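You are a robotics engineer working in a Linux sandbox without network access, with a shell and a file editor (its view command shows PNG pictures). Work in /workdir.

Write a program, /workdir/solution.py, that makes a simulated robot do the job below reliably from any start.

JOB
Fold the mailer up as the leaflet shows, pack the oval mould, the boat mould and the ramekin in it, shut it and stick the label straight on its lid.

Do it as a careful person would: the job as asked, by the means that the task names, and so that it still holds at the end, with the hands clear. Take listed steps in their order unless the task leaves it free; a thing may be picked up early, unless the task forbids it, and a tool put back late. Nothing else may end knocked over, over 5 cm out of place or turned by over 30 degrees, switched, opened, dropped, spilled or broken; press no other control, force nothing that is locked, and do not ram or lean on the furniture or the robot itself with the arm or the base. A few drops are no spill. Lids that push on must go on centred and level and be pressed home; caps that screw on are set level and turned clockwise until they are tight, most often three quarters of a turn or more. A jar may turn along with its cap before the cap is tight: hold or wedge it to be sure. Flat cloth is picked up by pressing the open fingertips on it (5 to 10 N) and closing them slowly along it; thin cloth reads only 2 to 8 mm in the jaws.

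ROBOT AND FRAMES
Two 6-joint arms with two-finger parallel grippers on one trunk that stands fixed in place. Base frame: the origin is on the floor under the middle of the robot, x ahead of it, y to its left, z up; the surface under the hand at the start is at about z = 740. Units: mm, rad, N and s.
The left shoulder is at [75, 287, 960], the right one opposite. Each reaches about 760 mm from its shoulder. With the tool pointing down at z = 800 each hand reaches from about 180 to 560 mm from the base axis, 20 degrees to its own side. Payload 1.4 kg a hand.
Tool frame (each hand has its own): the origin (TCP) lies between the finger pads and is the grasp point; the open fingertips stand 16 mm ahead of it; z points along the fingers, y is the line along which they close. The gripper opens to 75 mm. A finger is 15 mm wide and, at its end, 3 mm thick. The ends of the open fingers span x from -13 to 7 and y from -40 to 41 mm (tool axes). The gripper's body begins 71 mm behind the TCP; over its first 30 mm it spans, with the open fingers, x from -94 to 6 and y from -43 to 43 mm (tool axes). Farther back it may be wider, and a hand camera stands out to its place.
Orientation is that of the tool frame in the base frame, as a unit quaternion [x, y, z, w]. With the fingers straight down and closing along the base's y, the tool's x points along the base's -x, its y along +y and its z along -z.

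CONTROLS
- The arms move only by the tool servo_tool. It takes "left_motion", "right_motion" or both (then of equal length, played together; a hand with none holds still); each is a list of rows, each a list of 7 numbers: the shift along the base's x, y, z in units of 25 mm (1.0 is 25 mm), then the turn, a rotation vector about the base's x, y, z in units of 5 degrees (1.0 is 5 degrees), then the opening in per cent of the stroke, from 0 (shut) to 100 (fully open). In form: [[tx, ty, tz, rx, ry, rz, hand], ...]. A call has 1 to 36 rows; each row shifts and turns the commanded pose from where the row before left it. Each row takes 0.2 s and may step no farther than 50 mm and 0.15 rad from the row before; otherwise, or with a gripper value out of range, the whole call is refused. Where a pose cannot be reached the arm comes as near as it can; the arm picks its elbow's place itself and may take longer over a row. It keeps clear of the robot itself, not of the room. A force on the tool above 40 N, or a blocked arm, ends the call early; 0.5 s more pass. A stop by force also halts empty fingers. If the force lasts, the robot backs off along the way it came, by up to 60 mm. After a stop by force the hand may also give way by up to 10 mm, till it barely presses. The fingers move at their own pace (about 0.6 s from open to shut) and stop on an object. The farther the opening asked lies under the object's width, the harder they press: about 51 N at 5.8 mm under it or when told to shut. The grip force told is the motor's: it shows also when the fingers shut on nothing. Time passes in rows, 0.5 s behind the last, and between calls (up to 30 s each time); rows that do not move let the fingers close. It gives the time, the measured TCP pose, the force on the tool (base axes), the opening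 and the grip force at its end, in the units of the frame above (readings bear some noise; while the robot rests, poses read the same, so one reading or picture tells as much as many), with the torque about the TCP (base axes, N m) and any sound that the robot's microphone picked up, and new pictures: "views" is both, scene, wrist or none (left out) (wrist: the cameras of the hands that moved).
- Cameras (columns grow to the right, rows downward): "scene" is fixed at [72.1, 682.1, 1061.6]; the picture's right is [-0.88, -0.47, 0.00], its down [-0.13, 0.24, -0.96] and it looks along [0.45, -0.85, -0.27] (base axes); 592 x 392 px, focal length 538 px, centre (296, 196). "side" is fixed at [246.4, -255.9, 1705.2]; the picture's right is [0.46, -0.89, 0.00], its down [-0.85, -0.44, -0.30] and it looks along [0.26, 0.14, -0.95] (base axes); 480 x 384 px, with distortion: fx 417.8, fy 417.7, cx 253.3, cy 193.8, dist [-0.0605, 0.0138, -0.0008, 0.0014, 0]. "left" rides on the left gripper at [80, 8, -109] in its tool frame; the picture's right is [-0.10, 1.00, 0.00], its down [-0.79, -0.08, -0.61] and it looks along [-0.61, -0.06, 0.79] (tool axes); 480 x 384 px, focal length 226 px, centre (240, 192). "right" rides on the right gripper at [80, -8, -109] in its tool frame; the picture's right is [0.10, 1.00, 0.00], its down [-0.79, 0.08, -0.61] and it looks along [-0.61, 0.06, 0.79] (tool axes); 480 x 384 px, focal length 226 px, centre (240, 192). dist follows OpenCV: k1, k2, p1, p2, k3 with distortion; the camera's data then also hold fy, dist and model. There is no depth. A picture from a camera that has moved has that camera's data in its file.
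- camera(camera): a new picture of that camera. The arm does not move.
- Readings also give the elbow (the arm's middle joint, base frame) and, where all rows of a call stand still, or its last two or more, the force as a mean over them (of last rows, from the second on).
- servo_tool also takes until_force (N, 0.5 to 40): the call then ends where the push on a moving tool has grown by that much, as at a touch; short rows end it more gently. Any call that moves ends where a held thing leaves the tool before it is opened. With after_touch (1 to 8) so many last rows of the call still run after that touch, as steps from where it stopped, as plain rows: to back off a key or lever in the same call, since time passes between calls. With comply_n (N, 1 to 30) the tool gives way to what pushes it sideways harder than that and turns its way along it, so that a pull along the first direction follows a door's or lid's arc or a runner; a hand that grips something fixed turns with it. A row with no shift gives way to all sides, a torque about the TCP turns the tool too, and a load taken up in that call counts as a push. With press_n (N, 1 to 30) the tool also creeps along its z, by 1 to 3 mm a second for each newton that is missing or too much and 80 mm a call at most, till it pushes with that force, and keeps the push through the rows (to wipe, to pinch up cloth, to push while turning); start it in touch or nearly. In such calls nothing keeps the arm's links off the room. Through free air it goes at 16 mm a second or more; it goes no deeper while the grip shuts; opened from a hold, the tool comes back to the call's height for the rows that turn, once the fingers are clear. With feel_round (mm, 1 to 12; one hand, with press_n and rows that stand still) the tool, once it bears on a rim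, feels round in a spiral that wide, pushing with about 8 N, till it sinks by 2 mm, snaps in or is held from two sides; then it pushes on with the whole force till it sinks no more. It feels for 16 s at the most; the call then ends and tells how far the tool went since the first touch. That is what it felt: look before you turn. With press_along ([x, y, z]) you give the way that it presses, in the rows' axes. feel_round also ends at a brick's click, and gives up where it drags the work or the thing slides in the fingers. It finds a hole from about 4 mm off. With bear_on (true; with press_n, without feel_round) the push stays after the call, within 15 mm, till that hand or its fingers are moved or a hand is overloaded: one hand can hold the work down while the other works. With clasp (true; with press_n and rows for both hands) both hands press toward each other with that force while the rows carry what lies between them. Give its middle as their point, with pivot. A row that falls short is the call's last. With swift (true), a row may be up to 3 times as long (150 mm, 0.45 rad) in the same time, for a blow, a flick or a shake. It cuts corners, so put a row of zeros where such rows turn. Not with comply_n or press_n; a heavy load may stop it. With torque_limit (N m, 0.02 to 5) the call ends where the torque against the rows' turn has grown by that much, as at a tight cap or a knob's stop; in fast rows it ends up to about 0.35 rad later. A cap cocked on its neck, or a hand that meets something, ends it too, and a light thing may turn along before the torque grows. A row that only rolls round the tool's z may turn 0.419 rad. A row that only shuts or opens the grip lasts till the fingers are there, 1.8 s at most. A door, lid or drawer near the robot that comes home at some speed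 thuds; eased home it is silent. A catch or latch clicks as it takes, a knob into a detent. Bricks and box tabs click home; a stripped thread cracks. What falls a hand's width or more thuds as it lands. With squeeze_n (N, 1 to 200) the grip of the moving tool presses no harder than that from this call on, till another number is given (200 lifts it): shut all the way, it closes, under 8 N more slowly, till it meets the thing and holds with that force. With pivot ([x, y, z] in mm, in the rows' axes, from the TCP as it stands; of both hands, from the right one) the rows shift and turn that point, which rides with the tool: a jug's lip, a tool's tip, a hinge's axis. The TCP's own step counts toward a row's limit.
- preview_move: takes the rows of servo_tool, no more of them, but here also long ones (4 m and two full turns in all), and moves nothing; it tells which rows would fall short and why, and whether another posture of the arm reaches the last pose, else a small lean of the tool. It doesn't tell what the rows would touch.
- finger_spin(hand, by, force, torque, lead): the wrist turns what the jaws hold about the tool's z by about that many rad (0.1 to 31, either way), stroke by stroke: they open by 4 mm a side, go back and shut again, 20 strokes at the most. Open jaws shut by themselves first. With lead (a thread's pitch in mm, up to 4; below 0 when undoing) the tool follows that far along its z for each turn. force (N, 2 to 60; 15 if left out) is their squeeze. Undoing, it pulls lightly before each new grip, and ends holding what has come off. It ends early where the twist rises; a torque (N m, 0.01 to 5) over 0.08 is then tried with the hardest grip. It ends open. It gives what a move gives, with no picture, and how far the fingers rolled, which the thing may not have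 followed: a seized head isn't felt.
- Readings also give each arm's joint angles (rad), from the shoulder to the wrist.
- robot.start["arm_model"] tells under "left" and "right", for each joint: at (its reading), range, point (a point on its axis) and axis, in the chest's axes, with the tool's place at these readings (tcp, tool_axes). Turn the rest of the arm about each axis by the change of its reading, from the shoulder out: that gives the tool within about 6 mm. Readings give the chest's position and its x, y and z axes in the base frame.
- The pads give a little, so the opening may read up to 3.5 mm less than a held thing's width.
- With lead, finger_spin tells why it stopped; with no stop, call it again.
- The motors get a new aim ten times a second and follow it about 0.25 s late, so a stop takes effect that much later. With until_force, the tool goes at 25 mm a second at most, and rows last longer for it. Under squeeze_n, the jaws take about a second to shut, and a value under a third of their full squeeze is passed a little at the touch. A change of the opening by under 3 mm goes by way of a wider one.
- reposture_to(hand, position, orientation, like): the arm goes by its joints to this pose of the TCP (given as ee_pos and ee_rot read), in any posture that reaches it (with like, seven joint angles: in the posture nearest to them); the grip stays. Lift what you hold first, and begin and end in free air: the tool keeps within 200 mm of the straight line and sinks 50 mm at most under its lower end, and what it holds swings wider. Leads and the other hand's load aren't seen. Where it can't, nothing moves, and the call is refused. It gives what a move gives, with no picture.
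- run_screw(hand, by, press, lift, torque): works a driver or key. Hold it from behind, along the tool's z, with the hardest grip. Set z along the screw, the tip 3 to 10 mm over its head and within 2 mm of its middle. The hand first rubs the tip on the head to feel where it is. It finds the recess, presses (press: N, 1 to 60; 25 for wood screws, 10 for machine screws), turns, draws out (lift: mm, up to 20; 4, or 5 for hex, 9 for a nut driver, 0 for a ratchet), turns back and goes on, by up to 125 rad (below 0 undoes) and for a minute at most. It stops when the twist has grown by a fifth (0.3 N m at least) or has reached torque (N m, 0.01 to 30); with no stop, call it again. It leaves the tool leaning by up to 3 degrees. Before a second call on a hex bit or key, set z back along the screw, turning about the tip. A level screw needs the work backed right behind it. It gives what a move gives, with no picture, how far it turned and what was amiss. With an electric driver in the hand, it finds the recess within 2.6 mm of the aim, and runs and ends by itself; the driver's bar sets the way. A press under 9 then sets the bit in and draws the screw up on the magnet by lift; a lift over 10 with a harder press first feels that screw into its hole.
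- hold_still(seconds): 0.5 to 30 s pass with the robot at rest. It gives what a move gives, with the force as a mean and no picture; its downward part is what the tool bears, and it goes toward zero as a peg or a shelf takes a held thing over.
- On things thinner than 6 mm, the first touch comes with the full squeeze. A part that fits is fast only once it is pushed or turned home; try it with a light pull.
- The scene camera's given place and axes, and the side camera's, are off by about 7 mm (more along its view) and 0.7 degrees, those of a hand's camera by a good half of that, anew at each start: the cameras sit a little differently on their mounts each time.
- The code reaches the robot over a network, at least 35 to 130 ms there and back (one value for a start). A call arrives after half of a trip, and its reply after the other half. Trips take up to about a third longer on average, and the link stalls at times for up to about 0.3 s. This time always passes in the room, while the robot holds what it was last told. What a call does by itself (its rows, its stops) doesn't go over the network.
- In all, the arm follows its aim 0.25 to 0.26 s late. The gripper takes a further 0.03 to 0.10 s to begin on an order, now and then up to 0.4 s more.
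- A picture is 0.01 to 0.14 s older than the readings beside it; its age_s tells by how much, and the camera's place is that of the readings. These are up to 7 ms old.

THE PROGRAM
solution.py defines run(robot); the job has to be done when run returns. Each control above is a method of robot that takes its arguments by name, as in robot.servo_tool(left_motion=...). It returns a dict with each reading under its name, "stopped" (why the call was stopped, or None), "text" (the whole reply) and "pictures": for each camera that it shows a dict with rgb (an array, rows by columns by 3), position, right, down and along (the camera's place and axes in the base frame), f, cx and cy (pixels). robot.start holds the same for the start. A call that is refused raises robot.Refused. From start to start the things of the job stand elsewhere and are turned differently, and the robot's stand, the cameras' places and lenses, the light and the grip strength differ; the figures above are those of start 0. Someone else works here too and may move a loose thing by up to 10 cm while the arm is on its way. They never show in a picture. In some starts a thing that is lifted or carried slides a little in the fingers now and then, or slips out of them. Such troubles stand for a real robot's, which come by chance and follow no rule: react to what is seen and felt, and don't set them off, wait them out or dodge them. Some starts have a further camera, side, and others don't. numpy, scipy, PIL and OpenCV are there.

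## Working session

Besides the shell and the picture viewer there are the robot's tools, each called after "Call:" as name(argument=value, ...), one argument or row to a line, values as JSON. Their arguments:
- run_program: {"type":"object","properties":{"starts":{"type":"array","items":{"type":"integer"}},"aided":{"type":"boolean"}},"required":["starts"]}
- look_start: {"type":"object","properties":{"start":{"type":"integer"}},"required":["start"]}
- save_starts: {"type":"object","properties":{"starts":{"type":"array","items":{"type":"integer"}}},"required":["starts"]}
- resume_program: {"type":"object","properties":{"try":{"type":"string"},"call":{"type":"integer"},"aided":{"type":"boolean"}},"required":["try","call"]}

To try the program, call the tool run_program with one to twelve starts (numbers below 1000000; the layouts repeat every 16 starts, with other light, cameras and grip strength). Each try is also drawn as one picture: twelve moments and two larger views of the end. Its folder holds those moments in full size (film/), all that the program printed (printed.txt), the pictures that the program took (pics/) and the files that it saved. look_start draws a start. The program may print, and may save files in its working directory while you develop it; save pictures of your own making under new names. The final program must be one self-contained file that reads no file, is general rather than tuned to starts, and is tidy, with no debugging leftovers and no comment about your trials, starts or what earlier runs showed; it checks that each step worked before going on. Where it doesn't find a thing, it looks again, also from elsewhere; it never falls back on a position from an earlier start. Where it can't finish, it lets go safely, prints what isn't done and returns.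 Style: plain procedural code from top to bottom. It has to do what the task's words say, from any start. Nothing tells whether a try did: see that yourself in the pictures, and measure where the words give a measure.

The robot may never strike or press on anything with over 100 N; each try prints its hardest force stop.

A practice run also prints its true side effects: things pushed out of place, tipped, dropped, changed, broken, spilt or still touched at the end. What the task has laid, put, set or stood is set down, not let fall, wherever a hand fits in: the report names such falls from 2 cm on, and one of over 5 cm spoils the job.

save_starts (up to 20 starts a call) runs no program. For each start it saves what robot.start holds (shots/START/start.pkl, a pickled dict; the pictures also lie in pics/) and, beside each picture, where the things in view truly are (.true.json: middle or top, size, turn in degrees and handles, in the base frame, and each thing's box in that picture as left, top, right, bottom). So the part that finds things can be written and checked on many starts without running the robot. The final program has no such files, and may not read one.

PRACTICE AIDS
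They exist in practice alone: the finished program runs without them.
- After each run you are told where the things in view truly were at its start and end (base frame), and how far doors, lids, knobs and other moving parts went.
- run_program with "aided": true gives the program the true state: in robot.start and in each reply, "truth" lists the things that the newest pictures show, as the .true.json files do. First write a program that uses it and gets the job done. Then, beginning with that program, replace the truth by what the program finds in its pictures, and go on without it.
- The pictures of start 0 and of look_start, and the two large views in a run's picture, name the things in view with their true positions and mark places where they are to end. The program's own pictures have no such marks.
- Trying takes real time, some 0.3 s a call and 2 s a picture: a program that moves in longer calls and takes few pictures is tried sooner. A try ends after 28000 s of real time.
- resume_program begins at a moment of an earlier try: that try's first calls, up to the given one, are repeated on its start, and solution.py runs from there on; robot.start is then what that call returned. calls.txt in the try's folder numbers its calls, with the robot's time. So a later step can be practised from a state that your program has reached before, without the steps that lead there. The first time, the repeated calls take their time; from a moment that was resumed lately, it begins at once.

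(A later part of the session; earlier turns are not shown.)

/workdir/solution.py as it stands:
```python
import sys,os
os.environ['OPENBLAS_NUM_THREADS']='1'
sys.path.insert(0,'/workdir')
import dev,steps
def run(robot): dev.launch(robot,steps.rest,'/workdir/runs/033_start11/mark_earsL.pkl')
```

```bash
cd /workdir && cat steps.py dev.py mk.sh o.sh
```

```text
from ops import *
def under(c,r,t,lean,d=16):
    """tip of a pad that leans by lean and carries the edge of a panel of length r, hinged at c and raised by t"""
    if t<90-lean: return np.array([c-r*cs(t)[0],1.5+r*cs(t)[1]])+d*np.array([cs(lean)[1],-cs(lean)[0]])
    return np.array([c-(r-d)*cs(t)[0],1.5+(r-d)*cs(t)[1]])
def prefold(robot):
    a=(18,20,90)
    both(robot,left=path(L,[key(a,[-125,28,80],75)],-1),right=path(R,[key((5,35,90),[85,30,70])]))
    press(robot,R,(5,35,90),[85,30],18)
    run_keys(robot,L,key(a,[-125,28,30],75),key(a,[-122,28,-15],75),side=-1,step=15,tol=2); P('low',at_box(L,-1))
    def arc(t,N=1.2):
        x,z=under(51.5,160,t,18,np.interp(t,[20,60],[16,24])); c,s=cs(t); return key(a,[x,28,z],max(30,75-t),(N*c,0,N*s*0.3))
    run_keys(robot,L,key(a,[-122,28,-15],75),*[arc(t) for t in np.linspace(0,30,7)],side=-1,step=6); P('arc',at_box(L,-1))
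    def held(t,w):
        c,s=cs(t); return key(a,[51.5-103*c-33*cs(72)[0]-1.5,28,1.5+103*s+33*cs(72)[1]],w)
    run_keys(robot,L,*[arc(t) for t in np.linspace(30,62,7)],held(66,25),side=-1,step=10); P('arc',at_box(L,-1))
    run_keys(robot,L,held(66,25),held(66,10),held(66,0),side=-1,still=3); P('pinch',at_box(L,-1),S['r']['left_width'])
    run_keys(robot,R,key((5,35,90),[85,30,15]),key((5,40,90),[100,90,70]),key((5,40,90),[60,150,130]),step=20); P('free')
    run_keys(robot,L,*[held(t,0)-np.r_[0,0,0,(66-t)/66*25,0,0,0,0,0,0] for t in np.linspace(66,0,8)],side=-1,step=12); P('down',at_box(L,-1))
def fold_front(robot):
    press(robot,R,(8,35,0),[22,50],25); P('hold',at_box(R)); sync()
    def arc(t):
        x,z=under(-51.5,57,t,18,11); c,s=cs(t)
        return key((18,20,90),[x-1.5*s,28,z-1.5*c],np.interp(t,[72,80,120,150],[15,25,25,15]),(s,0,c))
    push(robot,L,[arc(t) for t in (72,72,95,118,132)],3,side=-1,most=4.5); P('front',at_box(L,-1))
    push(robot,L,[arc(t) for t in (132,144,152,158,162)],5,side=-1,most=18,grow=2.5,slack=3,log='more')
    free=lambda t:np.r_[arc(t)[:7],0,0,0]
    run_keys(robot,L,*[free(t) for t in (150,130,110,90,70)],key((18,20,90),[-80,28,80],25),key((0,35,0),[-20,115,90]),side=-1,step=15); P('off')
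def lidkey(t):
    c,s=cs(t); dn=7*s+28*max(c,0); r=np.interp(t,[30,145],[176,170])
    return key((np.interp(t,[30,90],[20,0]),np.interp(t,[30,90],[42,45]),np.interp(t,[100,145],[0,30])),[51.5+r*c+dn*s,55,1.5+r*s-dn*c])
def fold_back(robot):
    press(robot,L,(0,35,0),[-20,115],25); sync()
    k=lidkey(25); out=np.r_[0,0,0,0,32,12,0,0,0,0]
    run_keys(robot,R,key((8,35,0),[22,50,20]),key((8,35,0),[30,90,70]),key((20,42,0),[170,150,130]),k+out*2,k+out,step=25); P('by',at_box(R))
    run_keys(robot,R,k+out,k,lidkey(40)); P('in',at_box(R))
    for t0,t1 in((40,70),(70,100),(100,125),(125,138),(138,148)):
        run_keys(robot,R,*[lidkey(t) for t in np.linspace(t0,t1,4)],step=15); P('lid',t1,lidkey(t1)[3:6],at_box(R))
    run_keys(robot,R,*[lidkey(t) for t in np.linspace(148,76,8)],step=25); P('back')
    run_keys(robot,R,lidkey(76),lidkey(76)+out*2,key((0,45,0),[100,175,120]),step=25); P('off')
def mv(k,x=0,y=0,z=0,w=0): return k+np.r_[0,0,0,x,y,z,w,0,0,0]
GRIP=key((0,35,90),[-51.5,48,30])
def grip_front(robot,h):
    run_keys(robot,h,mv(GRIP,-7,30,55,50),mv(GRIP,-7,0,0,50),step=15,tol=2)
    run_keys(robot,h,mv(GRIP,-7,0,0,50),mv(GRIP,0,0,0,12),GRIP,still=3); P('grip',at_box(h),S['r'][h+'_width'])
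def ungrip(robot,h):
    run_keys(robot,h,GRIP,mv(GRIP,-3,0,0,30),mv(GRIP,-3,35,50,30),step=20)
def earkey(sg,e):
    if sg>0:
        b=S['ang']['back']
        p,n=spot('bearL',51.5+ramp(e,[30,90],[28,24]),84.8+ramp(e,[30,90],[33,36]),-ramp(e,[0,60],[10,6]),back=ramp(e,[10,70,100,150],[b,max(b,83),max(b,83),b if b>80 else b-5]),bearL=e)
        att=(ramp(e,[0,45,80,115],[0,20,42,48]),ramp(e,[45,122,150],[45,18,10]),0)
    else:
        p,n=spot('fearL',-51.5-24,84.8+36,-ramp(e,[0,60],[16,6]),front=S['ang']['front'],fearL=e)
        att=(ramp(e,[0,90,135],[25,18,18]),ramp(e,[0,90,135],[10,25,10]),0)
    return key(att,p,0,n*ramp(e,[0,30],[0,1.3]))
def free(k): return np.r_[k[:7],0,0,0]
def fold_ears(robot,h):
    for sg,end in((1,148),(-1,152)):
        k=earkey(sg,-35 if sg>0 else -60)
        run_keys(robot,h,mv(k,0,45,45) if sg>0 else mv(k,z=50),k,step=20); P('at',at_box(h))
        for a,b in((-30 if sg>0 else -55,90),(90,end)):
            run_keys(robot,h,*[earkey(sg,e) for e in np.linspace(a,b,7)]); P('ear',b,earkey(sg,b)[3:6],at_box(h))
        run_keys(robot,h,free(earkey(sg,end)),free(earkey(sg,115)),free(earkey(sg,85)),mv(free(earkey(sg,75)),0,15,45),step=15); P('off',W())
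def anchor(h): S[h]['held']=true_pose(h)
def rolled(h,a,F=0):
    c=np.array([0,88.2*SIDE[h],0]); Rm=rotv([-np.radians(a)*SIDE[h],0,0]); B=S['box']
    return track(h,[B@pose(Rm,c-Rm@c)@inv(B)@S[h]['held']],step=5,rstep=0.03,still=0)+[(S[h]['held'],S[h]['grip'],np.array([0,0,-F]))]*(F>0)
def sidekey(a):
    c,s=cs(a); r=104; d=np.interp(a,[15,60],[14,6])
    return key((np.interp(a,[20,70],[15,40]),np.interp(a,[30,90],[45,20]),0),[-8,88.2+r*c+d*s,1.5+r*s-d*c],0,(0,-s*0.8,c*0.8))
def overkey(b):
    c,s=cs(b); r=np.interp(b,[0,90],[46,48]); d=np.interp(b,[0,70],[6,1.5]); y=87-r*s+d*c
    return key((40,np.interp(b,[0,75],[20,0]),0),[-8,y,59.6+r*c+d*s],np.interp(b,[30,75],[0,57]),(0,-c*1.8,-s*1.8))
def tuckkey(b):
    c,s=cs(b); r=42; y=81.4-r*c-1.5*s
    return key((40,0,0),[np.interp(b,[0,60],[-8,0]),y,59.6-r*s+1.5*c],np.interp(b,[0,60,90],[96,92,89.7])-y,(0,0,-2*c))
def roll_side(robot,h):
    o=OTHER[h]; a=(15,45,0)
    both(robot,**{h:path(h,[key(a,[0,200,90]),key(a,[0,235,50])]),o:rolled(o,9)}); P('rolled',W())
    run_keys(robot,h,key(a,[0,235,50]),key(a,[0,225,14]),key(a,[0,195,14]),sidekey(25)); P('under',at_box(h))
    both(robot,**{h:path(h,[sidekey(t) for t in(25,35,45)]),o:rolled(o,0,12)}); P('45',at_box(h),W())
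    for t0,t1 in((45,90),): run_keys(robot,h,*[sidekey(t) for t in np.linspace(t0,t1,7)]); P('side',t1,at_box(h),W())
    for t0,t1 in((0,90),): run_keys(robot,h,*[overkey(t) for t in np.linspace(t0,t1,10)],side=-1); P('over',t1,overkey(t1)[3:6],at_box(h,-1))
    mark('over'+h)
    for t0,t1 in((0,60),(60,80),(80,90)): run_keys(robot,h,*[tuckkey(t) for t in np.linspace(t0,t1,3)],side=-1,step=5); P('tuck',t1,at_box(h,-1),S['r'][h+'_width'],sound())
    k=key((40,0,0),[0,84.8,17.6],10.2)
    run_keys(robot,h,k,mv(k,z=-8),step=2); P('drag',at_box(h),S['r'][h+'_width'],sound())
def sound(): return [l for l in S['r']['text'].split('\n') if not l.startswith(('left_','right_','chest','time_s','left joints','right joints','stops'))]
LID=key((2,40,90),[54,45,135],0,(0,0,-6))
def grip_lid(robot,h):
    ang={n:S['ang'][n] for n in('back','lid')}
    x=np.mean([spot('lid',d,0,0,**ang)[0][0] for d in(190,250)]); k=key((0,40,90),[x,45,135],75)
    run_keys(robot,h,key((0,40,90),[40,170,140],75),mv(k,0,100,40),k,step=25); P('lid',at_box(h))
    run_keys(robot,h,k,key((0,40,90),[70,45,135],35),mv(free(LID),w=14),step=12)
    run_keys(robot,h,mv(free(LID),w=14),free(LID),free(LID),free(LID),LID,still=2); P('lid',at_box(h),S['r'][h+'_width'])
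def drop_lid(robot,h): k=free(LID); run_keys(robot,h,k,mv(k,8,w=60),mv(k,20,90,40,60),key((10,40,45),[20,170,120]),step=25); P('let go')
def run(robot):
    robot.camera(camera='side')
    fold_front(robot); mark('front'); fold_back(robot); mark('back'); ears(robot)
def ears(robot):
    robot.camera(camera='side'); sync()
    grip_lid(robot,R); run_keys(robot,L,key((0,35,0),[-20,115,15]),key((0,45,0),[20,170,80])); sync(); fold_ears(robot,L)
    mark('earsL'); rest(robot)
EARS=key((40,0,0),[8,84.8,19])
def W(): return A('front','back','lid')
def grip_ears(robot,h):
    o=OTHER[h]
    run_keys(robot,h,mv(EARS,-35,10,70,55),mv(EARS,0,10,0,55),step=15,tol=2); P('in',W())
    run_keys(robot,h,mv(EARS,0,10,0,55),mv(EARS,w=12),mv(EARS,w=1.6),still=3); P('ears',at_box(h),S['r'][h+'_width'],S['r'][h+'_grip_force'],W())
    for d,F in((3,5),(5,8),(7,11)):
        low=np.r_[mv(EARS,0.7*d,0,-0.7*d,1.6)[:7],0.6*F,0,-0.8*F]
        run_keys(robot,h,low,still=2); P('down',d,at_box(h),W(),S['r'][h+'_grip_force'])
        if angles()['front']>86: break
    run_keys(robot,h,np.r_[low[:6],0,0,0,-8],still=3); P('tight',at_box(h),W(),S['r'][h+'_grip_force']); anchor(h)
    k=key((0,40,90),[58,45,133],16); run_keys(robot,o,k)
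    run_keys(robot,o,mv(k,-4),mv(k,20)); P('push',W())
    run_keys(robot,o,mv(k,20),mv(k,-10,w=44),mv(k,0,90,40,44),key((10,40,45),[20,170,120]),step=25); P('let go',W())
def rest(robot):
    robot.camera(camera='side')
    sync(); grip_ears(robot,L); mark('held'); sync()
    fold_ears(robot,R); mark('ears'); sync(); roll_side(robot,R); mark('sideR')
    k=key((40,0,0),[0,84.8,17.6],10.2)
    run_keys(robot,R,mv(k,z=-6,w=12),mv(k,z=65,w=12),step=20,still=2); P('off',sound())
    k=key((25,0,0),[0,83.5,61],2)
    run_keys(robot,R,mv(k,z=15),k,np.r_[k[:7],0,0,-8],still=2); P('press',at_box(R),sound())
    run_keys(robot,R,np.r_[k[:7],0,0,-16],still=2); P('press',at_box(R),sound())
    run_keys(robot,R,mv(k,z=15)); P('up',sound())
import sys,pickle,os,builtins,time,traceback
import numpy as np, devlog, core
np.set_printoptions(precision=1,suppress=True,linewidth=200)
R=[None]; SEEN={}
def short(n): return n[7:].replace('left ','L').replace('right ','R').replace('front ear','fear').replace('back ear','bear').replace(' wall','').replace('wall ','').replace('lid wing','wing').replace('tuck ','')
def truth():
    t=R[0].last.get('truth') or []
    return ' '.join(f"{short(a['name'])}={a['now']:.0f}" for a in sorted(t,key=lambda a:short(a['name'])) if 'now' in a and abs(SEEN.get(a['name'],0)-a['now'])>1.5 and not SEEN.update({a['name']:a['now']}))+' '+' '.join(f"@{a['centre']} {a['yaw']+90:.0f} t{a['tilt']}" for a in t if a['name']=='mailer')
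def P(*a): print(*a,truth())
def mark(name):
    pickle.dump((R[0].n,core.S),open(f'mark_{name}.pkl','wb')); print('MARK',name)
def launch(robot,fn,resume=None):
    robot=devlog.Proxy(robot); R[0]=robot; f=open('out.txt','w'); t0=time.time()
    builtins.print=lambda *a,**k:(f.write(' '.join(map(str,(robot.n,)+a))+'\n'),f.flush())
    for m in list(sys.modules.values()):
        if getattr(m,'__file__','') and str(m.__file__).startswith('/workdir/') and hasattr(m,'mark'): m.mark=mark; m.note=P
    if resume:
        robot.n,s=pickle.load(open(resume,'rb')); core.S.update(s)
    else: core.begin(robot.start)
    try: fn(robot)
    except Exception: print(traceback.format_exc())
    print('END real',round(time.time()-t0),'cpu',round(time.process_time()),'sim',robot.last.get('time_s'))
#!/bin/bash
# usage: mk.sh module func [run mark]   -> writes stub; prints call number for resume
RES=None
if [ -n "$3" ]; then RES="'/workdir/runs/$3/mark_$4.pkl'"; python3 -c "import pickle;print('resume call',pickle.load(open($RES,'rb'))[0])"; fi
cat > /workdir/solution.py <<EE
import sys,os
os.environ['OPENBLAS_NUM_THREADS']='1'
sys.path.insert(0,'/workdir')
import dev,$1
def run(robot): dev.launch(robot,$1.$2,$RES)
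EE
#!/bin/bash
# print out.txt of the newest run(s)
n=${1:-$(ls /workdir/runs | tail -1 | cut -c1-3)}
for d in /workdir/runs/${n}_*; do echo "== $(basename $d)"; tail -n ${2:-60} $d/out.txt | cut -c1-260; done
```

```bash
cd /workdir && cat vis.py cal.py kin.py
```

```text
import numpy as np, cv2
from kin import *
from scipy.ndimage import map_coordinates
THICK=3.0
def _half():
    wing=[(111+44*t-21.8*t*(1-t),77+48*t+21.8*t*(1-t)) for t in np.linspace(0,1,6)]
    return dict(
     outer=('base',88.2,[(-53,88.2),(-53,146.3),(-48.9,146.3),(48.9,146.3),(53,146.3),(53,88.2)],(2,5)),
     top=('outer',146.3,[(-48.9,146.3),(-48.9,153.1),(48.9,153.1),(48.9,146.3)],(1,3)),
     inner=('top',153.1,[(-48.7,153.1),(-45.8,209),(45.8,209),(48.7,153.1)],(3,)),
     fear=('front',84.8,[(-106.7,84.8),(-105.4,106.5),(-91.2,131.4),(-58,131.4),(-54.5,127),(-54,84.8)],(5,)),
     bear=('back',84.8,[(54,84.8),(54.5,127),(58,131.4),(91.2,131.4),(105.4,106.5),(106.7,84.8)],(5,)),
     wing=('lid',77,wing+[(184.8,125),(201.3,77)],(7,)))
def build():
    corner=[(237.2+22.8*np.sin(t),49.3+22.8*np.cos(t)) for t in np.linspace(0,np.pi/2,5)]
    notch=[(-108.5+12*np.cos(t),12*np.sin(t)) for t in np.linspace(-np.pi/2,np.pi/2,7)]
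    P={'base':(None,None,None,[(-51.5,-88.2),(-51.5,88.2),(51.5,88.2),(51.5,-88.2)],(0,1,2,3)),
       'front':('base',(-51.5,0),(0,1,0),[(-51.5,84.8),(-51.5,-84.8),(-108.5,-84.8),*notch,(-108.5,84.8)],(0,1,10)),
       'back':('base',(51.5,0),(0,-1,0),[(51.5,-84.8),(51.5,84.8),(109.1,84.8),(109.1,-84.8)],(0,1,2,3)),
       'lid':('back',(109.1,0),(0,-1,0),[(109.1,-77),(109.1,77),(210,77),(210,-77)],(0,1,2,3)),
       'flap':('lid',(210,0),(0,-1,0),[(210,-72.1),(210,72.1),*corner,*[(x,-y) for x,y in corner[::-1]]],(0,))}
    for tag,s in (('L',1),('R',-1)):
        for n,(par,y,poly,creases) in _half().items():
            P[n+tag]=(par+tag if par in('outer','top') else par,(0,s*y),(s,0,0),[(a,s*b) for a,b in poly],creases)
    return P
PANELS=build(); NAMES=list(PANELS); IDX={n:i for i,n in enumerate(NAMES)}
POLY=[np.array(PANELS[n][3],float) for n in NAMES]
def frames(ang):
    F=[]
    for n,(par,pt,ax,_,_) in PANELS.items():
        if par is None: F.append(np.eye(4)); continue
        R=rotv(np.array(ax)*np.radians(ang.get(n,0.))); c=np.array([*pt,THICK/2])
        F.append(F[IDX[par]]@pose(R,c-R@c))
    return np.array(F)
def samples(gap=5.0):
    out=[]
    def add(i,poly,creases,sign):
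        poly=np.array(poly,float); nxt=np.roll(poly,-1,0); area=np.sum(poly[:,0]*nxt[:,1]-poly[:,1]*nxt[:,0])
        for k,(a,b) in enumerate(zip(poly,nxt)):
            L=np.linalg.norm(b-a); n=max(1,int(L/gap)); d=(b-a)/L; nrm=np.array([d[1],-d[0]])*np.sign(area)*sign
            for t in (np.arange(n)+1)/(n+1): out.append([i,*(a+(b-a)*t),*nrm,k in creases])
    for i,n in enumerate(NAMES): add(i,POLY[i],PANELS[n][4],1)
    for s in (1,-1): add(0,[(-10.6,78.8*s),(10.6,78.8*s),(10.6,83.3*s),(-10.6,83.3*s)],(),-1)
    return np.array(out)
SAMP=samples()
MASKS=[]
for poly in POLY:
    m=np.zeros((800,800),np.uint8); cv2.fillPoly(m,[np.int32(np.round((poly+400)*16))],1,shift=4); MASKS.append(m)
MASKS=np.array(MASKS)
FOC,CEN=225.7,np.array([239.5,191.5])
def proj(C,P):
    Q=(P-C[:3,3])@C[:3,:3]; return Q[...,:2]/np.maximum(Q[...,2:],1)*FOC+CEN
def rays(C,u): return np.c_[(u-CEN)/FOC,np.ones(len(u))]@C[:3,:3].T
def cast(F,o,d):
    """distance along rays d from o to each panel's mid-plane (inf where it misses)"""
    out=np.full((len(F),len(d)),np.inf)
    for i,T in enumerate(F):
        oo=(o-T[:3,3])@T[:3,:3]; dd=d@T[:3,:3]; t=(THICK/2-oo[2])/np.where(np.abs(dd[:,2])<1e-9,1e-9,dd[:,2])
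        p=np.clip(np.round(oo[:2]+dd[:,:2]*t[:,None])+400,0,799).astype(int)
        out[i]=np.where((t>0)&(MASKS[i,p[:,1],p[:,0]]>0),t,np.inf)
    return out
def hand_hulls(w):
    f=np.array([[6,0,17],[6,3,17],[-6,0,17],[-6,3,17],[6,26,-62],[6,0,-62],[-70,0,-62],[-70,22,-62],[-50,12,-33]],float)+[0,w/2,0]
    box=lambda x0,x1,y,z0,z1: np.array([[x,b,z] for x in (x0,x1) for b in(-y,y) for z in (z0,z1)],float)
    return [f,f*[1,-1,1],box(-94,6,max(46,w/2+26),-68,-56),box(-94,6,48,-100,-62),box(-76,-12,32,-230,-100)]
def draw_hulls(mask,C,hulls,val=1):
    for H in hulls:
        Q=(H-C[:3,3])@C[:3,:3]
        near=Q[:,2]<8
        if near.all(): continue
        if near.any():
            a=Q[~near][:,None];b=Q[near][None]; t=(a[...,2]-8)/(a[...,2]-b[...,2]); Q=np.r_[Q[~near],(a+(b-a)*t[...,None]).reshape(-1,3)]
        u=np.clip(Q[:,:2]/Q[:,2:]*FOC+CEN,-3e4,3e4)
        cv2.fillConvexPoly(mask,cv2.convexHull(np.int32(u)),val)
def edge_points(F,C):
    """model edge samples that show against something that is not card"""
    i=SAMP[:,0].astype(int); T=F[i]; o=C[:3,3]
    up=np.einsum('ij,ij->i',o-T[:,:3,3],T[:,:3,2])>THICK/2
    loc=np.c_[SAMP[:,1:3],up*THICK]; P=np.einsum('ijk,ik->ij',T[:,:3,:3],loc)+T[:,:3,3]
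    N=np.einsum('ijk,ik->ij',T[:,:3,:2],SAMP[:,3:5]); u=proj(C,P); t=proj(C,P+np.cross(T[:,:3,2],N))-u
    t/=np.linalg.norm(t,axis=1)[:,None]+1e-9; n=np.c_[-t[:,1],t[:,0]]; across=((proj(C,P+N)-u)*n).sum(1); n*=np.sign(across)[:,None]
    depth=(P-o)@C[:3,2]
    hit=cast(F,o,rays(C,u)); hit[i,np.arange(len(i))]=np.inf
    seen=(hit.min(0)>depth-8)&(depth>15)&(np.abs(across)*depth/FOC>0.12)
    behind=cast(F,o,rays(C,u+n*(1.5+2.5*FOC/np.maximum(depth,15))[:,None])).min(0)
    slot=np.arange(len(i))>=len(i)-10
    return i,loc,u,n,seen,np.isfinite(behind)&~slot,depth
def find_edges(f,u,n,reach):
    s=np.arange(-reach-1.5,reach+1.51,0.5); Q=u[:,None]+n[:,None]*s[None,:,None]
    V=map_coordinates(f,[Q[...,1],Q[...,0]],order=1,mode='nearest'); G=V[:,:-4]-V[:,4:]; k=G.argmax(1); g=G.max(1)
    w=np.maximum(G-0.6*g[:,None],0)*(np.abs(np.arange(G.shape[1])-k[:,None])<4)
    return (w*s[2:-2]).sum(1)/(w.sum(1)+1e-9),g
def cardness(rgb):
    a=cv2.GaussianBlur(rgb.astype(np.float32),(0,0),0.7); return a[...,0]-0.7*a[...,1]
def rob(r,c): return np.sign(r)*c*np.sqrt(np.log1p((r/c)**2))
def solve(f,x,n=3,eps=1e-3):
    for _ in range(n):
        r=f(x); J=np.array([(f(x+eps*e)-r)/eps for e in np.eye(len(x))]).T
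        x=x-np.linalg.solve(J.T@J+1e-9*np.eye(len(x)),J.T@r)
    return x
from core import *
from vis import *
MOUNT={'left':pose(rotv([-0.496,-0.5479,1.6017]),[80.12,7.89,-108.47]),'right':pose(rotv([-0.5337,-0.4839,1.4153]),[79.84,-7.92,-109.5])}
FINGER=np.array([[5,26.6,-61],[5,21.3,-42],[5,12.2,-22],[5,6,-3],[5.5,2.9,16],[5.5,0.1,16],[-3.5,-0.2,16],[-10.7,-1.1,5],[-45.8,1.2,-33]])
FLAT=frames({})
def nudge(T,x): return T@pose(rotv(np.radians(x[:3])),x[3:6])
def planar(x,y,a): return pose(rotv([0,0,np.radians(a)]),[x,y,TABLE])
def heading(B): return np.degrees(np.arctan2(B[1,0],B[0,0]))
def arm_hulls(h):
    T,P,A=fk(h,joints(h)); cube=np.array([[a,b,c] for a in(-1,1) for b in(-1,1) for c in(-1,1)],float)
    out=[at(T,H) for H in hand_hulls(S['r'][h+'_width'])]+[at(T,np.r_[cube*16+[88,0,-118],cube*6+[-20,0,-118]])]
    return out+[np.r_[P[2]+cube*38,P[3]+cube*38],np.r_[P[3]+cube*35,P[4]+cube*35,P[4]*1.9-P[5]*0.9+cube*30]]
def view_of(h,pic):
    M=S[h].get('mount',MOUNT[h]); C=true_pose(h)@M
    own=np.zeros((384,480),np.uint8); draw_hulls(own,M,hand_hulls(S['r'][h+'_width']))
    mask=cv2.dilate(own,np.ones((9,9) if 'mount' in S[h] else (25,25))); mask[:4]=mask[-4:]=1; mask[:,:4]=mask[:,-4:]=1
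    other=np.zeros_like(own); draw_hulls(other,C,arm_hulls(OTHER[h])); mask|=cv2.dilate(other,np.ones((9,9)))
    return dict(h=h,rgb=pic['rgb'],f=cardness(pic['rgb']),mask=mask,q=S[h]['q']+sag(h,S[h]['q']),C=C,width=S['r'][h+'_width'])
def look(robot,h):
    r=robot.camera(camera=h); return view_of(h,r['pictures'][h])
def colours(rgb):
    a=cv2.GaussianBlur(rgb.astype(np.float32),(0,0),0.8)+3
    grey=np.median(a[345:380,170:310].reshape(-1,3),0); a=a*(grey.mean()/grey*[0.98,0.98,1.04])**0.7
    total=a.sum(2); rg=(a[...,0]-a[...,1])/total; gb=(a[...,1]-a[...,2])/total
    return (rg>0.04)&(gb>0.035)&(gb<rg*2.2)&(total>70),(rg<-0.04)&(gb>0)
def fit_mount(h,views):
    t=np.concatenate([k+(np.arange(n)+1)/(n+1) for k,n in enumerate([4,4,4,5,3,3,3,5])]); k=t.astype(int)
    D=FINGER[k+1]-FINGER[k]; P=FINGER[k]+D*(t-k)[:,None]+[0,37.45,0]
    P=np.r_[P,P*[1,-1,1]]; D=np.r_[D,-D*[1,-1,1]]; M=MOUNT[h]
    d=proj(M,P+D*0.01)-proj(M,P); n=np.c_[-d[:,1],d[:,0]]/np.linalg.norm(d,axis=1)[:,None]
    fs=[cv2.GaussianBlur(v['rgb'].astype(np.float32),(0,0),0.6)@np.float32([0.7,1,-0.7]) for v in views if v['width']>73]
    g=np.arange(-11,11.1,1.); ts=np.stack(np.meshgrid(g,g,g[::2]),-1).reshape(-1,3)
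    Q=((P-M[:3,3])@M[:3,:3])[None]-ts[:,None]; U=Q[...,:2]/Q[...,2:]*FOC+CEN; score=0
    for f in fs:
        f=np.log(np.maximum(cv2.GaussianBlur(f,(0,0),0.8),0)+10); s=lambda U:map_coordinates(f,[U[...,1],U[...,0]],order=1)
        score=score+np.clip(s(U+2*n)-s(U-2*n),0,0.5).sum(1)
    x=np.r_[0,0,0,ts[score.argmax()]]
    for reach in (4,3,2,2,2):
        u=proj(nudge(M,x),P); found=[find_edges(-f,u,n,reach) for f in fs]
        off=np.array([o for o,_ in found]); w=np.array([g>12 for _,g in found])/np.sqrt(1+(off/(reach/4))**2)/np.sqrt(len(fs))
        x=solve(lambda x:np.r_[((((proj(nudge(M,x),P)-u)*n).sum(1)-off)*w).ravel(),x*[2,2,2,.2,.2,.2]],x,1)
    return nudge(M,x)
def blank_distance():
    m=MASKS.max(0); m=cv2.morphologyEx(m,cv2.MORPH_CLOSE,np.ones((5,5)))
    return cv2.distanceTransform(1-m,cv2.DIST_L2,5)-cv2.distanceTransform(m,cv2.DIST_L2,5)
BLANK=blank_distance()
def blank_gap(p): return map_coordinates(BLANK,[p[...,1]+400,p[...,0]+400],order=1,mode='nearest')
def on_plane(C,u,z):
    d=rays(C,u); return C[:3,3]+d*((z-C[2,3])/np.minimum(d[:,2],-0.05))[:,None]
def card_contour(v):
    """pixels where the largest patch of card borders on the green table, and pixels within that patch"""
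    card,green=colours(v['rgb']); card=cv2.morphologyEx(np.uint8(card&(v['mask']==0)),cv2.MORPH_OPEN,np.ones((5,5)))
    n,lab,stats,_=cv2.connectedComponentsWithStats(card)
    if n<2 or stats[1:,4].max()<1500: return None
    card=np.uint8(np.isin(lab,1+np.flatnonzero(stats[1:,4]>0.15*stats[1:,4].max())))
    edge=(card>cv2.erode(card,np.ones((3,3))))&(cv2.dilate(np.uint8(green),np.ones((7,7)))>0)&(cv2.dilate(v['mask'],np.ones((5,5)))==0)
    pick=lambda m,n:np.argwhere(m)[:,::-1][::max(1,int(m.sum())//n)].astype(float)
    return pick(edge,150),pick(card>0,60)
def find_blank(v):
    """the flat blank's pose, searched for over the whole table"""
    found=card_contour(v)
    if found is None or len(found[0])<40: return None
    edge,inside=found; E=on_plane(v['C'],edge,TABLE+THICK)[:,:2]; I=on_plane(v['C'],inside,TABLE+THICK)[:,:2]
    g=np.stack(np.meshgrid(np.arange(200,600,12.),np.arange(-300,230,12.)),-1).reshape(-1,1,2); best=[]
    for a in np.arange(-60,61,6.):
        R=planar(0,0,a)[:2,:2]; cost=np.minimum(np.abs(blank_gap((E[::2]-g)@R)),25).mean(1)+np.clip(blank_gap((I-g)@R),0,25).mean(1)
        best.append((cost.min(),*g[cost.argmin(),0],a))
    fits=[rough_fit(v,planar(*b[1:]),edge) for b in sorted(best)[:4]]
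    cost,C=min(fits,key=lambda f:f[0])
    return C if cost<1.5 else None
def rough_fit(v,B,edge,scales=(12,8,6,4,3,2,2)):
    C=inv(B)@v['C']; x=np.zeros(6)
    def gaps(x):
        Cx=nudge(C,x); P=on_plane(Cx,edge,THICK); return blank_gap(P)*FOC/np.linalg.norm(P-Cx[:3,3],axis=1)
    for c in scales:
        for _ in range(2):
            w=1/np.sqrt(1+(gaps(x)/c)**2); x=solve(lambda x:np.r_[gaps(x)*w,x*np.repeat([0.5,0.06],3)*c],x,1,0.05)
    return np.median(np.abs(gaps(x))),nudge(C,x)
def match_edges(v,F,C,reach):
    i,loc,u,n,seen,oncard,_=edge_points(F,C); k=np.clip(np.int32(u),0,[479,383])
    ok=np.flatnonzero(seen&~oncard&(v['mask'][k[:,1],k[:,0]]==0))
    off,g=find_edges(v['f'],u[ok],n[ok],reach); good=g>6; k=ok[good]
    return i[k],loc[k],u[k]+n[k]*off[good,None],n[k],len(ok)
def edge_gaps(F,C,m):
    T=F[m[0]]; return ((proj(C,np.einsum('ijk,ik->ij',T[:,:3,:3],m[1])+T[:,:3,3])-m[2])*m[3]).sum(1)
def fine_fit(v,C):
    for reach in (5,4,3,2,2):
        m=match_edges(v,FLAT,C,reach); w=1/np.sqrt(1+(edge_gaps(FLAT,C,m)/(reach/4))**2)
        C=nudge(C,solve(lambda x:np.r_[edge_gaps(FLAT,nudge(C,x),m)*w,x*0.1],np.zeros(6),1))
    good=np.abs(edge_gaps(FLAT,C,m))<0.8
    return C,tuple(a[good] for a in m[:4]),good.sum()/max(m[4],1)
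def fit_arms(views,B):
    """joint offsets, camera leans and the blank's pose that explain all views together"""
    def unpack(x): return {h:(np.radians(x[3+12*k:9+12*k]),nudge(S[h]['mount'],x[9+12*k:15+12*k])) for k,h in enumerate(HANDS)},planar(*x[:3])
    def cost(x,pixels):
        arms,B=unpack(x); out=[]
        for v in views:
            off,M=arms[v['h']]; T=fk(v['h'],v['q']+off)[0]; C=inv(B)@T@M
            if pixels: out.append(edge_gaps(FLAT,C,v['match'])*3/np.sqrt(len(v['match'][0])))
            out.append(np.r_[at(inv(C),[0,0,0])-at(inv(v['seen']),[0,0,0]),logr(C[:3,:3].T@v['seen'][:3,:3])*150]*(0.15 if pixels else 0.5))
            out.append((T[:3,3]-fk(v['h'],v['q'])[0][:3,3])/25)
        return np.concatenate(out+[x[3:]/np.tile([2,4,4,5,3,4,.3,.3,.3,.6,.6,.6],2)])
    x=np.r_[B[0,3],B[1,3],heading(B),np.zeros(24)]
    x=solve(lambda x:cost(x,True),solve(lambda x:cost(x,False),x,3),2)
    arms,B=unpack(x)
    for v in views: v['rms']=np.sqrt(np.mean(edge_gaps(FLAT,inv(B)@fk(v['h'],v['q']+arms[v['h']][0])[0]@arms[v['h']][1],v['match'])**2))
    return arms,B
def gaze(h,az,tilt,roll,target,dist):
    """tool pose whose camera has the target in the free part of its picture"""
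    T=tool(az,tilt,roll,[0,0,0]); C=T@MOUNT[h]; d=C[:3,:3]@[0,-0.36,0.93]
    return shifted(T,np.array(target)-d*dist-C[:3,3])
def rest(h): return tool(-20*SIDE[h],15,0,[330,230*SIDE[h],930])
def measure_blank(v,B=None):
    C=None
    if B is not None:
        found=card_contour(v)
        if found is not None and len(found[0])>30:
            cost,C=rough_fit(v,B,found[0]); C=C if cost<1.5 else None
    C=find_blank(v) if C is None else C
    if C is None: return False
    v['seen'],v['match'],share=fine_fit(v,C); v['share']=share
    return share>0.45 and len(v['match'][0])>50
def flatten(B): return planar(B[0,3],B[1,3],heading(B))
def calibrate(robot):
    views=[]; every=[]; B=None
    for y in (150,60,240):
        play(robot,{h:track(h,[tool(-15*SIDE[h],12,0,[350,SIDE[h]*max(y,120)+(y<100)*-70,960])],grip=75,step=40,still=2) for h in HANDS})
        for h in HANDS:
            v=look(robot,h); every.append(v)
            if measure_blank(v): views.append(v)
        if views: break
    if not views: return False
    for h in HANDS: S[h]['mount']=fit_mount(h,[v for v in every if v['h']==h])
    arms,B=fit_arms(views,flatten(views[0]['C']@inv(views[0]['seen'])))
    for h in HANDS: S[h]['off']=arms[h][0]; S[h]['aim']=true_pose(h)
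    for h in HANDS:
        s=SIDE[h]; az=np.degrees(np.arctan2(B[1,3]-300*s,B[0,3]-60)); o=OTHER[h]
        for k,(da,tilt,roll,y,dist) in enumerate([(0,30,0,30,260),(-25,40,-65,60,230),(-20,20,20,70,240),(25,25,50,0,250)]):
            T=gaze(h,az+da*s,tilt,roll*s,at(B,[20,y*s,0]),dist)
            T=shifted(T,[0,0,max(0,TABLE+75-at(T,TIP)[2])])
            if ik(h,T,joints(h))[1]>3: print('skip',h,k); continue
            tracks={h:track(h,[T],step=40,rstep=0.13,still=2)}
            if k==0: tracks[o]=track(o,[shifted(rest(o),[0,-60*s+B[1,3]/2,0])],step=40,rstep=0.13)
            play(robot,tracks); v=look(robot,h); every.append(v)
            if measure_blank(v,B): views.append(v)
    for h in HANDS: S[h]['mount']=fit_mount(h,[v for v in every if v['h']==h])
    arms,B=fit_arms(views,B)
    for h in HANDS: S[h]['off'],S[h]['mount']=arms[h]; S[h]['aim']=true_pose(h)
    S['box']=B
    print('cal',len(every),[(v['h'][0],len(v['match'][0]),round(float(v['share']),2),round(float(v['rms']),1)) for v in views],B[:2,3].round(1),round(heading(B),1),*[np.degrees(S[h]['off']).round(1) for h in HANDS])
    return True
import numpy as np
from scipy.spatial.transform import Rotation as Rot
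SIDE={'left':1,'right':-1}
LO=np.array([-2.583,-1.535,0.035,-1.535,0.035,-2.059]); HI=np.array([3.019,2.059,3.054,1.535,3.106,2.059])
Q0=np.array([0,0,np.pi/2,0,np.pi/2,0])
def rotv(v):
    a=np.sqrt(v[0]*v[0]+v[1]*v[1]+v[2]*v[2])
    if a<1e-12: return np.eye(3)
    x,y,z=v[0]/a,v[1]/a,v[2]/a; K=np.array([[0,-z,y],[z,0,-x],[-y,x,0]])
    return np.eye(3)+np.sin(a)*K+(1-np.cos(a))*K@K
def logr(R): return Rot.from_matrix(R).as_rotvec()
def pose(R,p):
    T=np.eye(4);T[:3,:3]=R;T[:3,3]=p;return T
def inv(T): return pose(T[:3,:3].T,-T[:3,:3].T@T[:3,3])
def fk(h,q):
    s=SIDE[h]
    P=np.array([[60,0,919.],[80,0,960],[80,0,1224],[325,0,1284],[399,0,1284],[434.3,0,1284]])+[0,300*s,0]
    A=np.array([[0,0,-s],[0,1,0],[0,1,0],[0,1,0],[0,0,s],[-s,0,0.]])
    R=np.eye(3);t=np.zeros(3);Pw=[];Aw=[]
    for j in range(6):
        Pw.append(R@P[j]+t);Aw.append(R@A[j])
        r=rotv(A[j]*(q[j]-Q0[j])); t=t+R@(P[j]-r@P[j]); R=R@r
    T=pose(R@np.array([[0,0,1],[0,1,0],[-1,0,0.]]),R@np.array([565.3,300*s,1240])+t)
    return T,np.array(Pw),np.array(Aw)
def jac(T,P,A): return np.vstack([np.cross(A,T[:3,3]-P).T,A.T])
def ik(h,Tg,q=None,n=60):
    q=np.array([0.5,0.5,1.2,1.0,1.57,0.]) if q is None else np.array(q,float)
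    W=np.array([1,1,1,200,200,200.])
    for i in range(n):
        T,P,A=fk(h,q); e=np.r_[Tg[:3,3]-T[:3,3],logr(Tg[:3,:3]@T[:3,:3].T)]*W
        if np.abs(e).max()<0.02: break
        J=jac(T,P,A)*W[:,None]
        d=np.linalg.solve(J.T@J+100*np.eye(6),J.T@e); d*=min(1,0.4/np.abs(d).max())
        q=np.clip(q+d,LO,HI)
    return q,np.linalg.norm(e)
def six(r,h): return np.delete(np.array(r[h+'_joint angles']),2)
def readpose(r,h): return pose(Rot.from_quat(r[h+'_ee_rot']).as_matrix(),r[h+'_ee_pos'])
def campose(c): return pose(np.column_stack([c['right'],c['down'],c['along']]),c['position'])
```

```bash
cd /workdir && cat viz.py; ls runs | tail -20; ls runs/037_start11 runs/037_start11/film | head -40
```

```text
"""dev only: renderer and clearance checks"""
from cal import *
from scipy.spatial import ConvexHull,cKDTree
CUBE=np.array([[a,b,c] for a in(-1,1) for b in(-1,1) for c in(-1,1)],float)
def cyl(a,b,r):
    a=np.array(a,float);b=np.array(b,float);d=(b-a)/np.linalg.norm(b-a);u=np.cross(d,[0.3,0.5,0.81]);u/=np.linalg.norm(u);v=np.cross(d,u)
    c=np.array([np.cos(t)*u+np.sin(t)*v for t in np.arange(10)*np.pi/5])*r
    return np.r_[a+c,b+c]
def boxp(x0,x1,y0,y1,z0,z1): return np.array([[x,y,z] for x in(x0,x1) for y in(y0,y1) for z in(z0,z1)],float)
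SEC=[(16,-3.5,5.5,3),(-3,-18,5,6),(-22,-35.5,5,12.2),(-42,-62,5,21.3),(-52,-94,5,24),(-61,-94,5,26.6)]
def hand_parts(w,s=1):
    out={}
    for sg,n in((1,'f+'),(-1,'f-')):
        for k,(a,b) in enumerate(zip(SEC,SEC[1:])):
            out[n+str(k)]=np.array([[x,sg*(w/2+y),z] for z,x0,x1,t in(a,b) for x,y in((x0,0),(x1,0),(x1,t),(x0,t*0.5))],float)
    out['body']=boxp(-94,6,-46,46,-101,-61); out['wrist']=cyl([-44,0,-101],[-44,0,-195],30)
    out['cam']=CUBE*15+[88,8*s,-118]; out['stalk']=cyl([-20,0,-118],[80,8*s,-118],5)
    return out
def arm_parts(h,T,w,q=None):
    if q is None: q,e=ik(h,T)
    _,P,A=fk(h,q); out={k:at(T,v) for k,v in hand_parts(w,SIDE[h]).items()}
    out['j5']=cyl(P[4]-A[4]*30,P[4]+A[4]*62,32); out['l4']=cyl(P[3],P[4]+A[4]*45,28); out['j4']=cyl(P[3]-A[3]*38,P[3]+A[3]*38,32)
    out['fore']=cyl(P[2]+(P[3]-P[2])*0.1,P[3],34); out['upper']=cyl(P[1],P[2],38)
    return out
def card_parts(B,ang):
    F=frames(ang); return {n:at(B@F[i],np.r_[np.c_[POLY[i],np.zeros(len(POLY[i]))],np.c_[POLY[i],np.full(len(POLY[i]),3.)]]) for i,n in enumerate(NAMES)}
def cloud(V,gap=3.0):
    H=ConvexHull(V,qhull_options='QJ'); out=[]
    for a,b,c in V[H.simplices]:
        n=int(max(np.linalg.norm(b-a),np.linalg.norm(c-a),np.linalg.norm(c-b))/gap)+1; i,j=np.triu_indices(n+1); u=i/n; v=(j-i)/n
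        out.append(a+np.outer(u,b-a)+np.outer(v,c-a))
    return np.concatenate(out)
def gap(U,V):
    """distance between two convex point sets (negative: overlap), by separating directions"""
    v=U.mean(0)-V.mean(0); best=-1e9
    for i in range(60):
        n=np.linalg.norm(v)
        if n<1e-3: break
        w=U[(U@v).argmin()]-V[(V@v).argmax()]; best=max(best,w@v/n)
        if n-best<0.2: return best
        d=w-v; v=v+d*np.clip(-(v@d)/(d@d+1e-12),0,1)
    if best>0: return best
    E=np.r_[ConvexHull(U,qhull_options='QJ').equations[:,:3],-ConvexHull(V,qhull_options='QJ').equations[:,:3],DIRS]
    return max(best,((V@E.T).min(0)-(U@E.T).max(0)).max())
DIRS=np.random.default_rng(0).normal(size=(400,3)); DIRS/=np.linalg.norm(DIRS,axis=1)[:,None]
def gaps(A_,B_,lim=12):
    out={}
    for a,U in A_.items():
        for b,V in B_.items():
            if np.any(U.min(0)-V.max(0)>lim) or np.any(V.min(0)-U.max(0)>lim): continue
            g=gap(U,V); k=(a[:2] if a[0]=='f' and a[1] in '+-' else a,b[:2] if b[0]=='f' and b[1] in '+-' else b)
            if g<lim: out[k]=min(out.get(k,99),g)
    return ' '.join(f'{a}/{b}={g:.0f}' for (a,b),g in sorted(out.items(),key=lambda x:x[1]))
def render(groups,target,az,el,scale=1.0,size=(400,330)):
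    W,H=size; d=-np.array([np.cos(np.radians(el))*np.cos(np.radians(az)),np.cos(np.radians(el))*np.sin(np.radians(az)),np.sin(np.radians(el))])
    r=np.array([-np.sin(np.radians(az)),np.cos(np.radians(az)),0]); R=np.column_stack([r,np.cross(d,r),d])
    img=np.full((H,W,3),235,np.uint8); Z=np.full((H,W),1e9); ID=np.zeros((H,W),int); k=0
    for parts,col in groups:
        for n,V in parts.items():
            k+=n[-1] not in '1234' or n[0]!='f'; Q=(V-target)@R*scale+[W/2,H/2,0]; hull=ConvexHull(Q,qhull_options='QJ')
            for s,e in zip(hull.simplices,hull.equations):
                if e[2]>-0.02: continue
                m=np.zeros((H,W),np.uint8); cv2.fillConvexPoly(m,np.int32(np.round(Q[s,:2])),1); y,x=np.nonzero(m)
                z=np.clip(-(e[0]*x+e[1]*y+e[3])/e[2],Q[s,2].min(),Q[s,2].max()); ok=z<Z[y,x]; y,x=y[ok],x[ok]; Z[y,x]=z[ok]; ID[y,x]=k
                img[y,x]=np.clip(np.array(col)*(0.65+0.45*(e[:3]@[-0.35,-0.55,-0.75])),0,255)
    img[1:,1:][(ID[1:,1:]!=ID[:-1,1:])|(ID[1:,1:]!=ID[1:,:-1])]//=2
    return img
def scene(B,ang,hands,edge=None,views=((180,20),(-90,10),(180,89)),scale=0.8,label='',only=None,size=(400,330)):
    edge=B[0,3]-90 if edge is None else edge
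    g=[({'t':boxp(edge,900,-600,600,715,740)},(110,150,100)),(card_parts(B,ang),(110,170,220))]
    for h,(T,w,*q) in hands.items():
        p=arm_parts(h,T,w,*q); g.append(({k:v for k,v in p.items() if k not in('upper','fore')},(230,170,150) if h=='left' else (150,150,230)))
    im=np.hstack([render(g,B[:3,3]+[10,0,80],a,e,scale,size) for a,e in views]); cv2.putText(im,label,(4,14),0,0.45,(0,0,0),1)
    return im
def check(B,ang,hands,lim=10):
    p={h:arm_parts(h,*v) for h,v in hands.items()}; out=[]
    for h,v in hands.items():
        q,e=ik(h,v[0]); m=np.degrees(np.minimum(q-LO,HI-q))
        out.append(f"{h[0]}: q={np.degrees(q).round().astype(int)}"+(f' UNREACH {e:.0f}' if e>1 else '')+' '+gaps(p[h],card_parts(B,ang),lim)+' '+gaps({k:v for k,v in p[h].items() if k[0]!='f' or k=='fore'},{'table':boxp(200,900,-600,600,715,740),'stand':boxp(-100,130,-450,450,850,920)},20))
    if len(p)==2: out.append('LR: '+gaps(p['left'],p['right'],30))
    return ' | '.join(out)
def sym(**k):
    out={}
    for n,v in k.items():
        if n in IDX: out[n]=v
        else: out[n+'L']=out[n+'R']=v
    return out
def sweep(B,h,items,side=0,other=None,lim=5,edge=200):
    """items: (label,key,angles)"""
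    import ops
    S['box']=B; q=None
    for lab,k,ang in items:
        T,w,_=ops.kpose(h,k,side); q,e=ik(h,T,q); p=arm_parts(h,T,w,q); p.pop('upper')
        s=f"{lab}: "+(f'UNREACH {e:.0f} q={np.degrees(q).round()} ' if e>1 else '')+gaps(p,card_parts(B,ang),lim)+' '+gaps({k:v for k,v in p.items() if k[0]!='f' or k=='fore'},{'table':boxp(edge,900,-600,600,715,740),'stand':boxp(-100,130,-450,450,850,920)},15)
        if other is not None:
            To,wo,_=ops.kpose(OTHER[h],other); s+=' LR '+gaps(p,arm_parts(OTHER[h],To,wo),25)
        print(s)
018_start11
019_start11
020_start11
021_start11
022_start11
023_start11
024_start11
025_start11
026_start11
027_start11
028_start11
029_start11
030_start11
031_start11
032_start11
033_start11
034_start11
035_start11
036_start11
037_start11
runs/037_start11:
calls.txt
film
film.png
log.pkl
mark_ears.pkl
mark_held.pkl
mark_overright.pkl
mark_sideR.pkl
out.txt
pics
printed.txt
solution.py

runs/037_start11/film:
00_152s.png
01_162s.png
02_162s.png
03_174s.png
04_186s.png
05_186s.png
06_198s.png
07_198s.png
08_210s.png
09_223s.png
10_223s.png
11_230s.png
```

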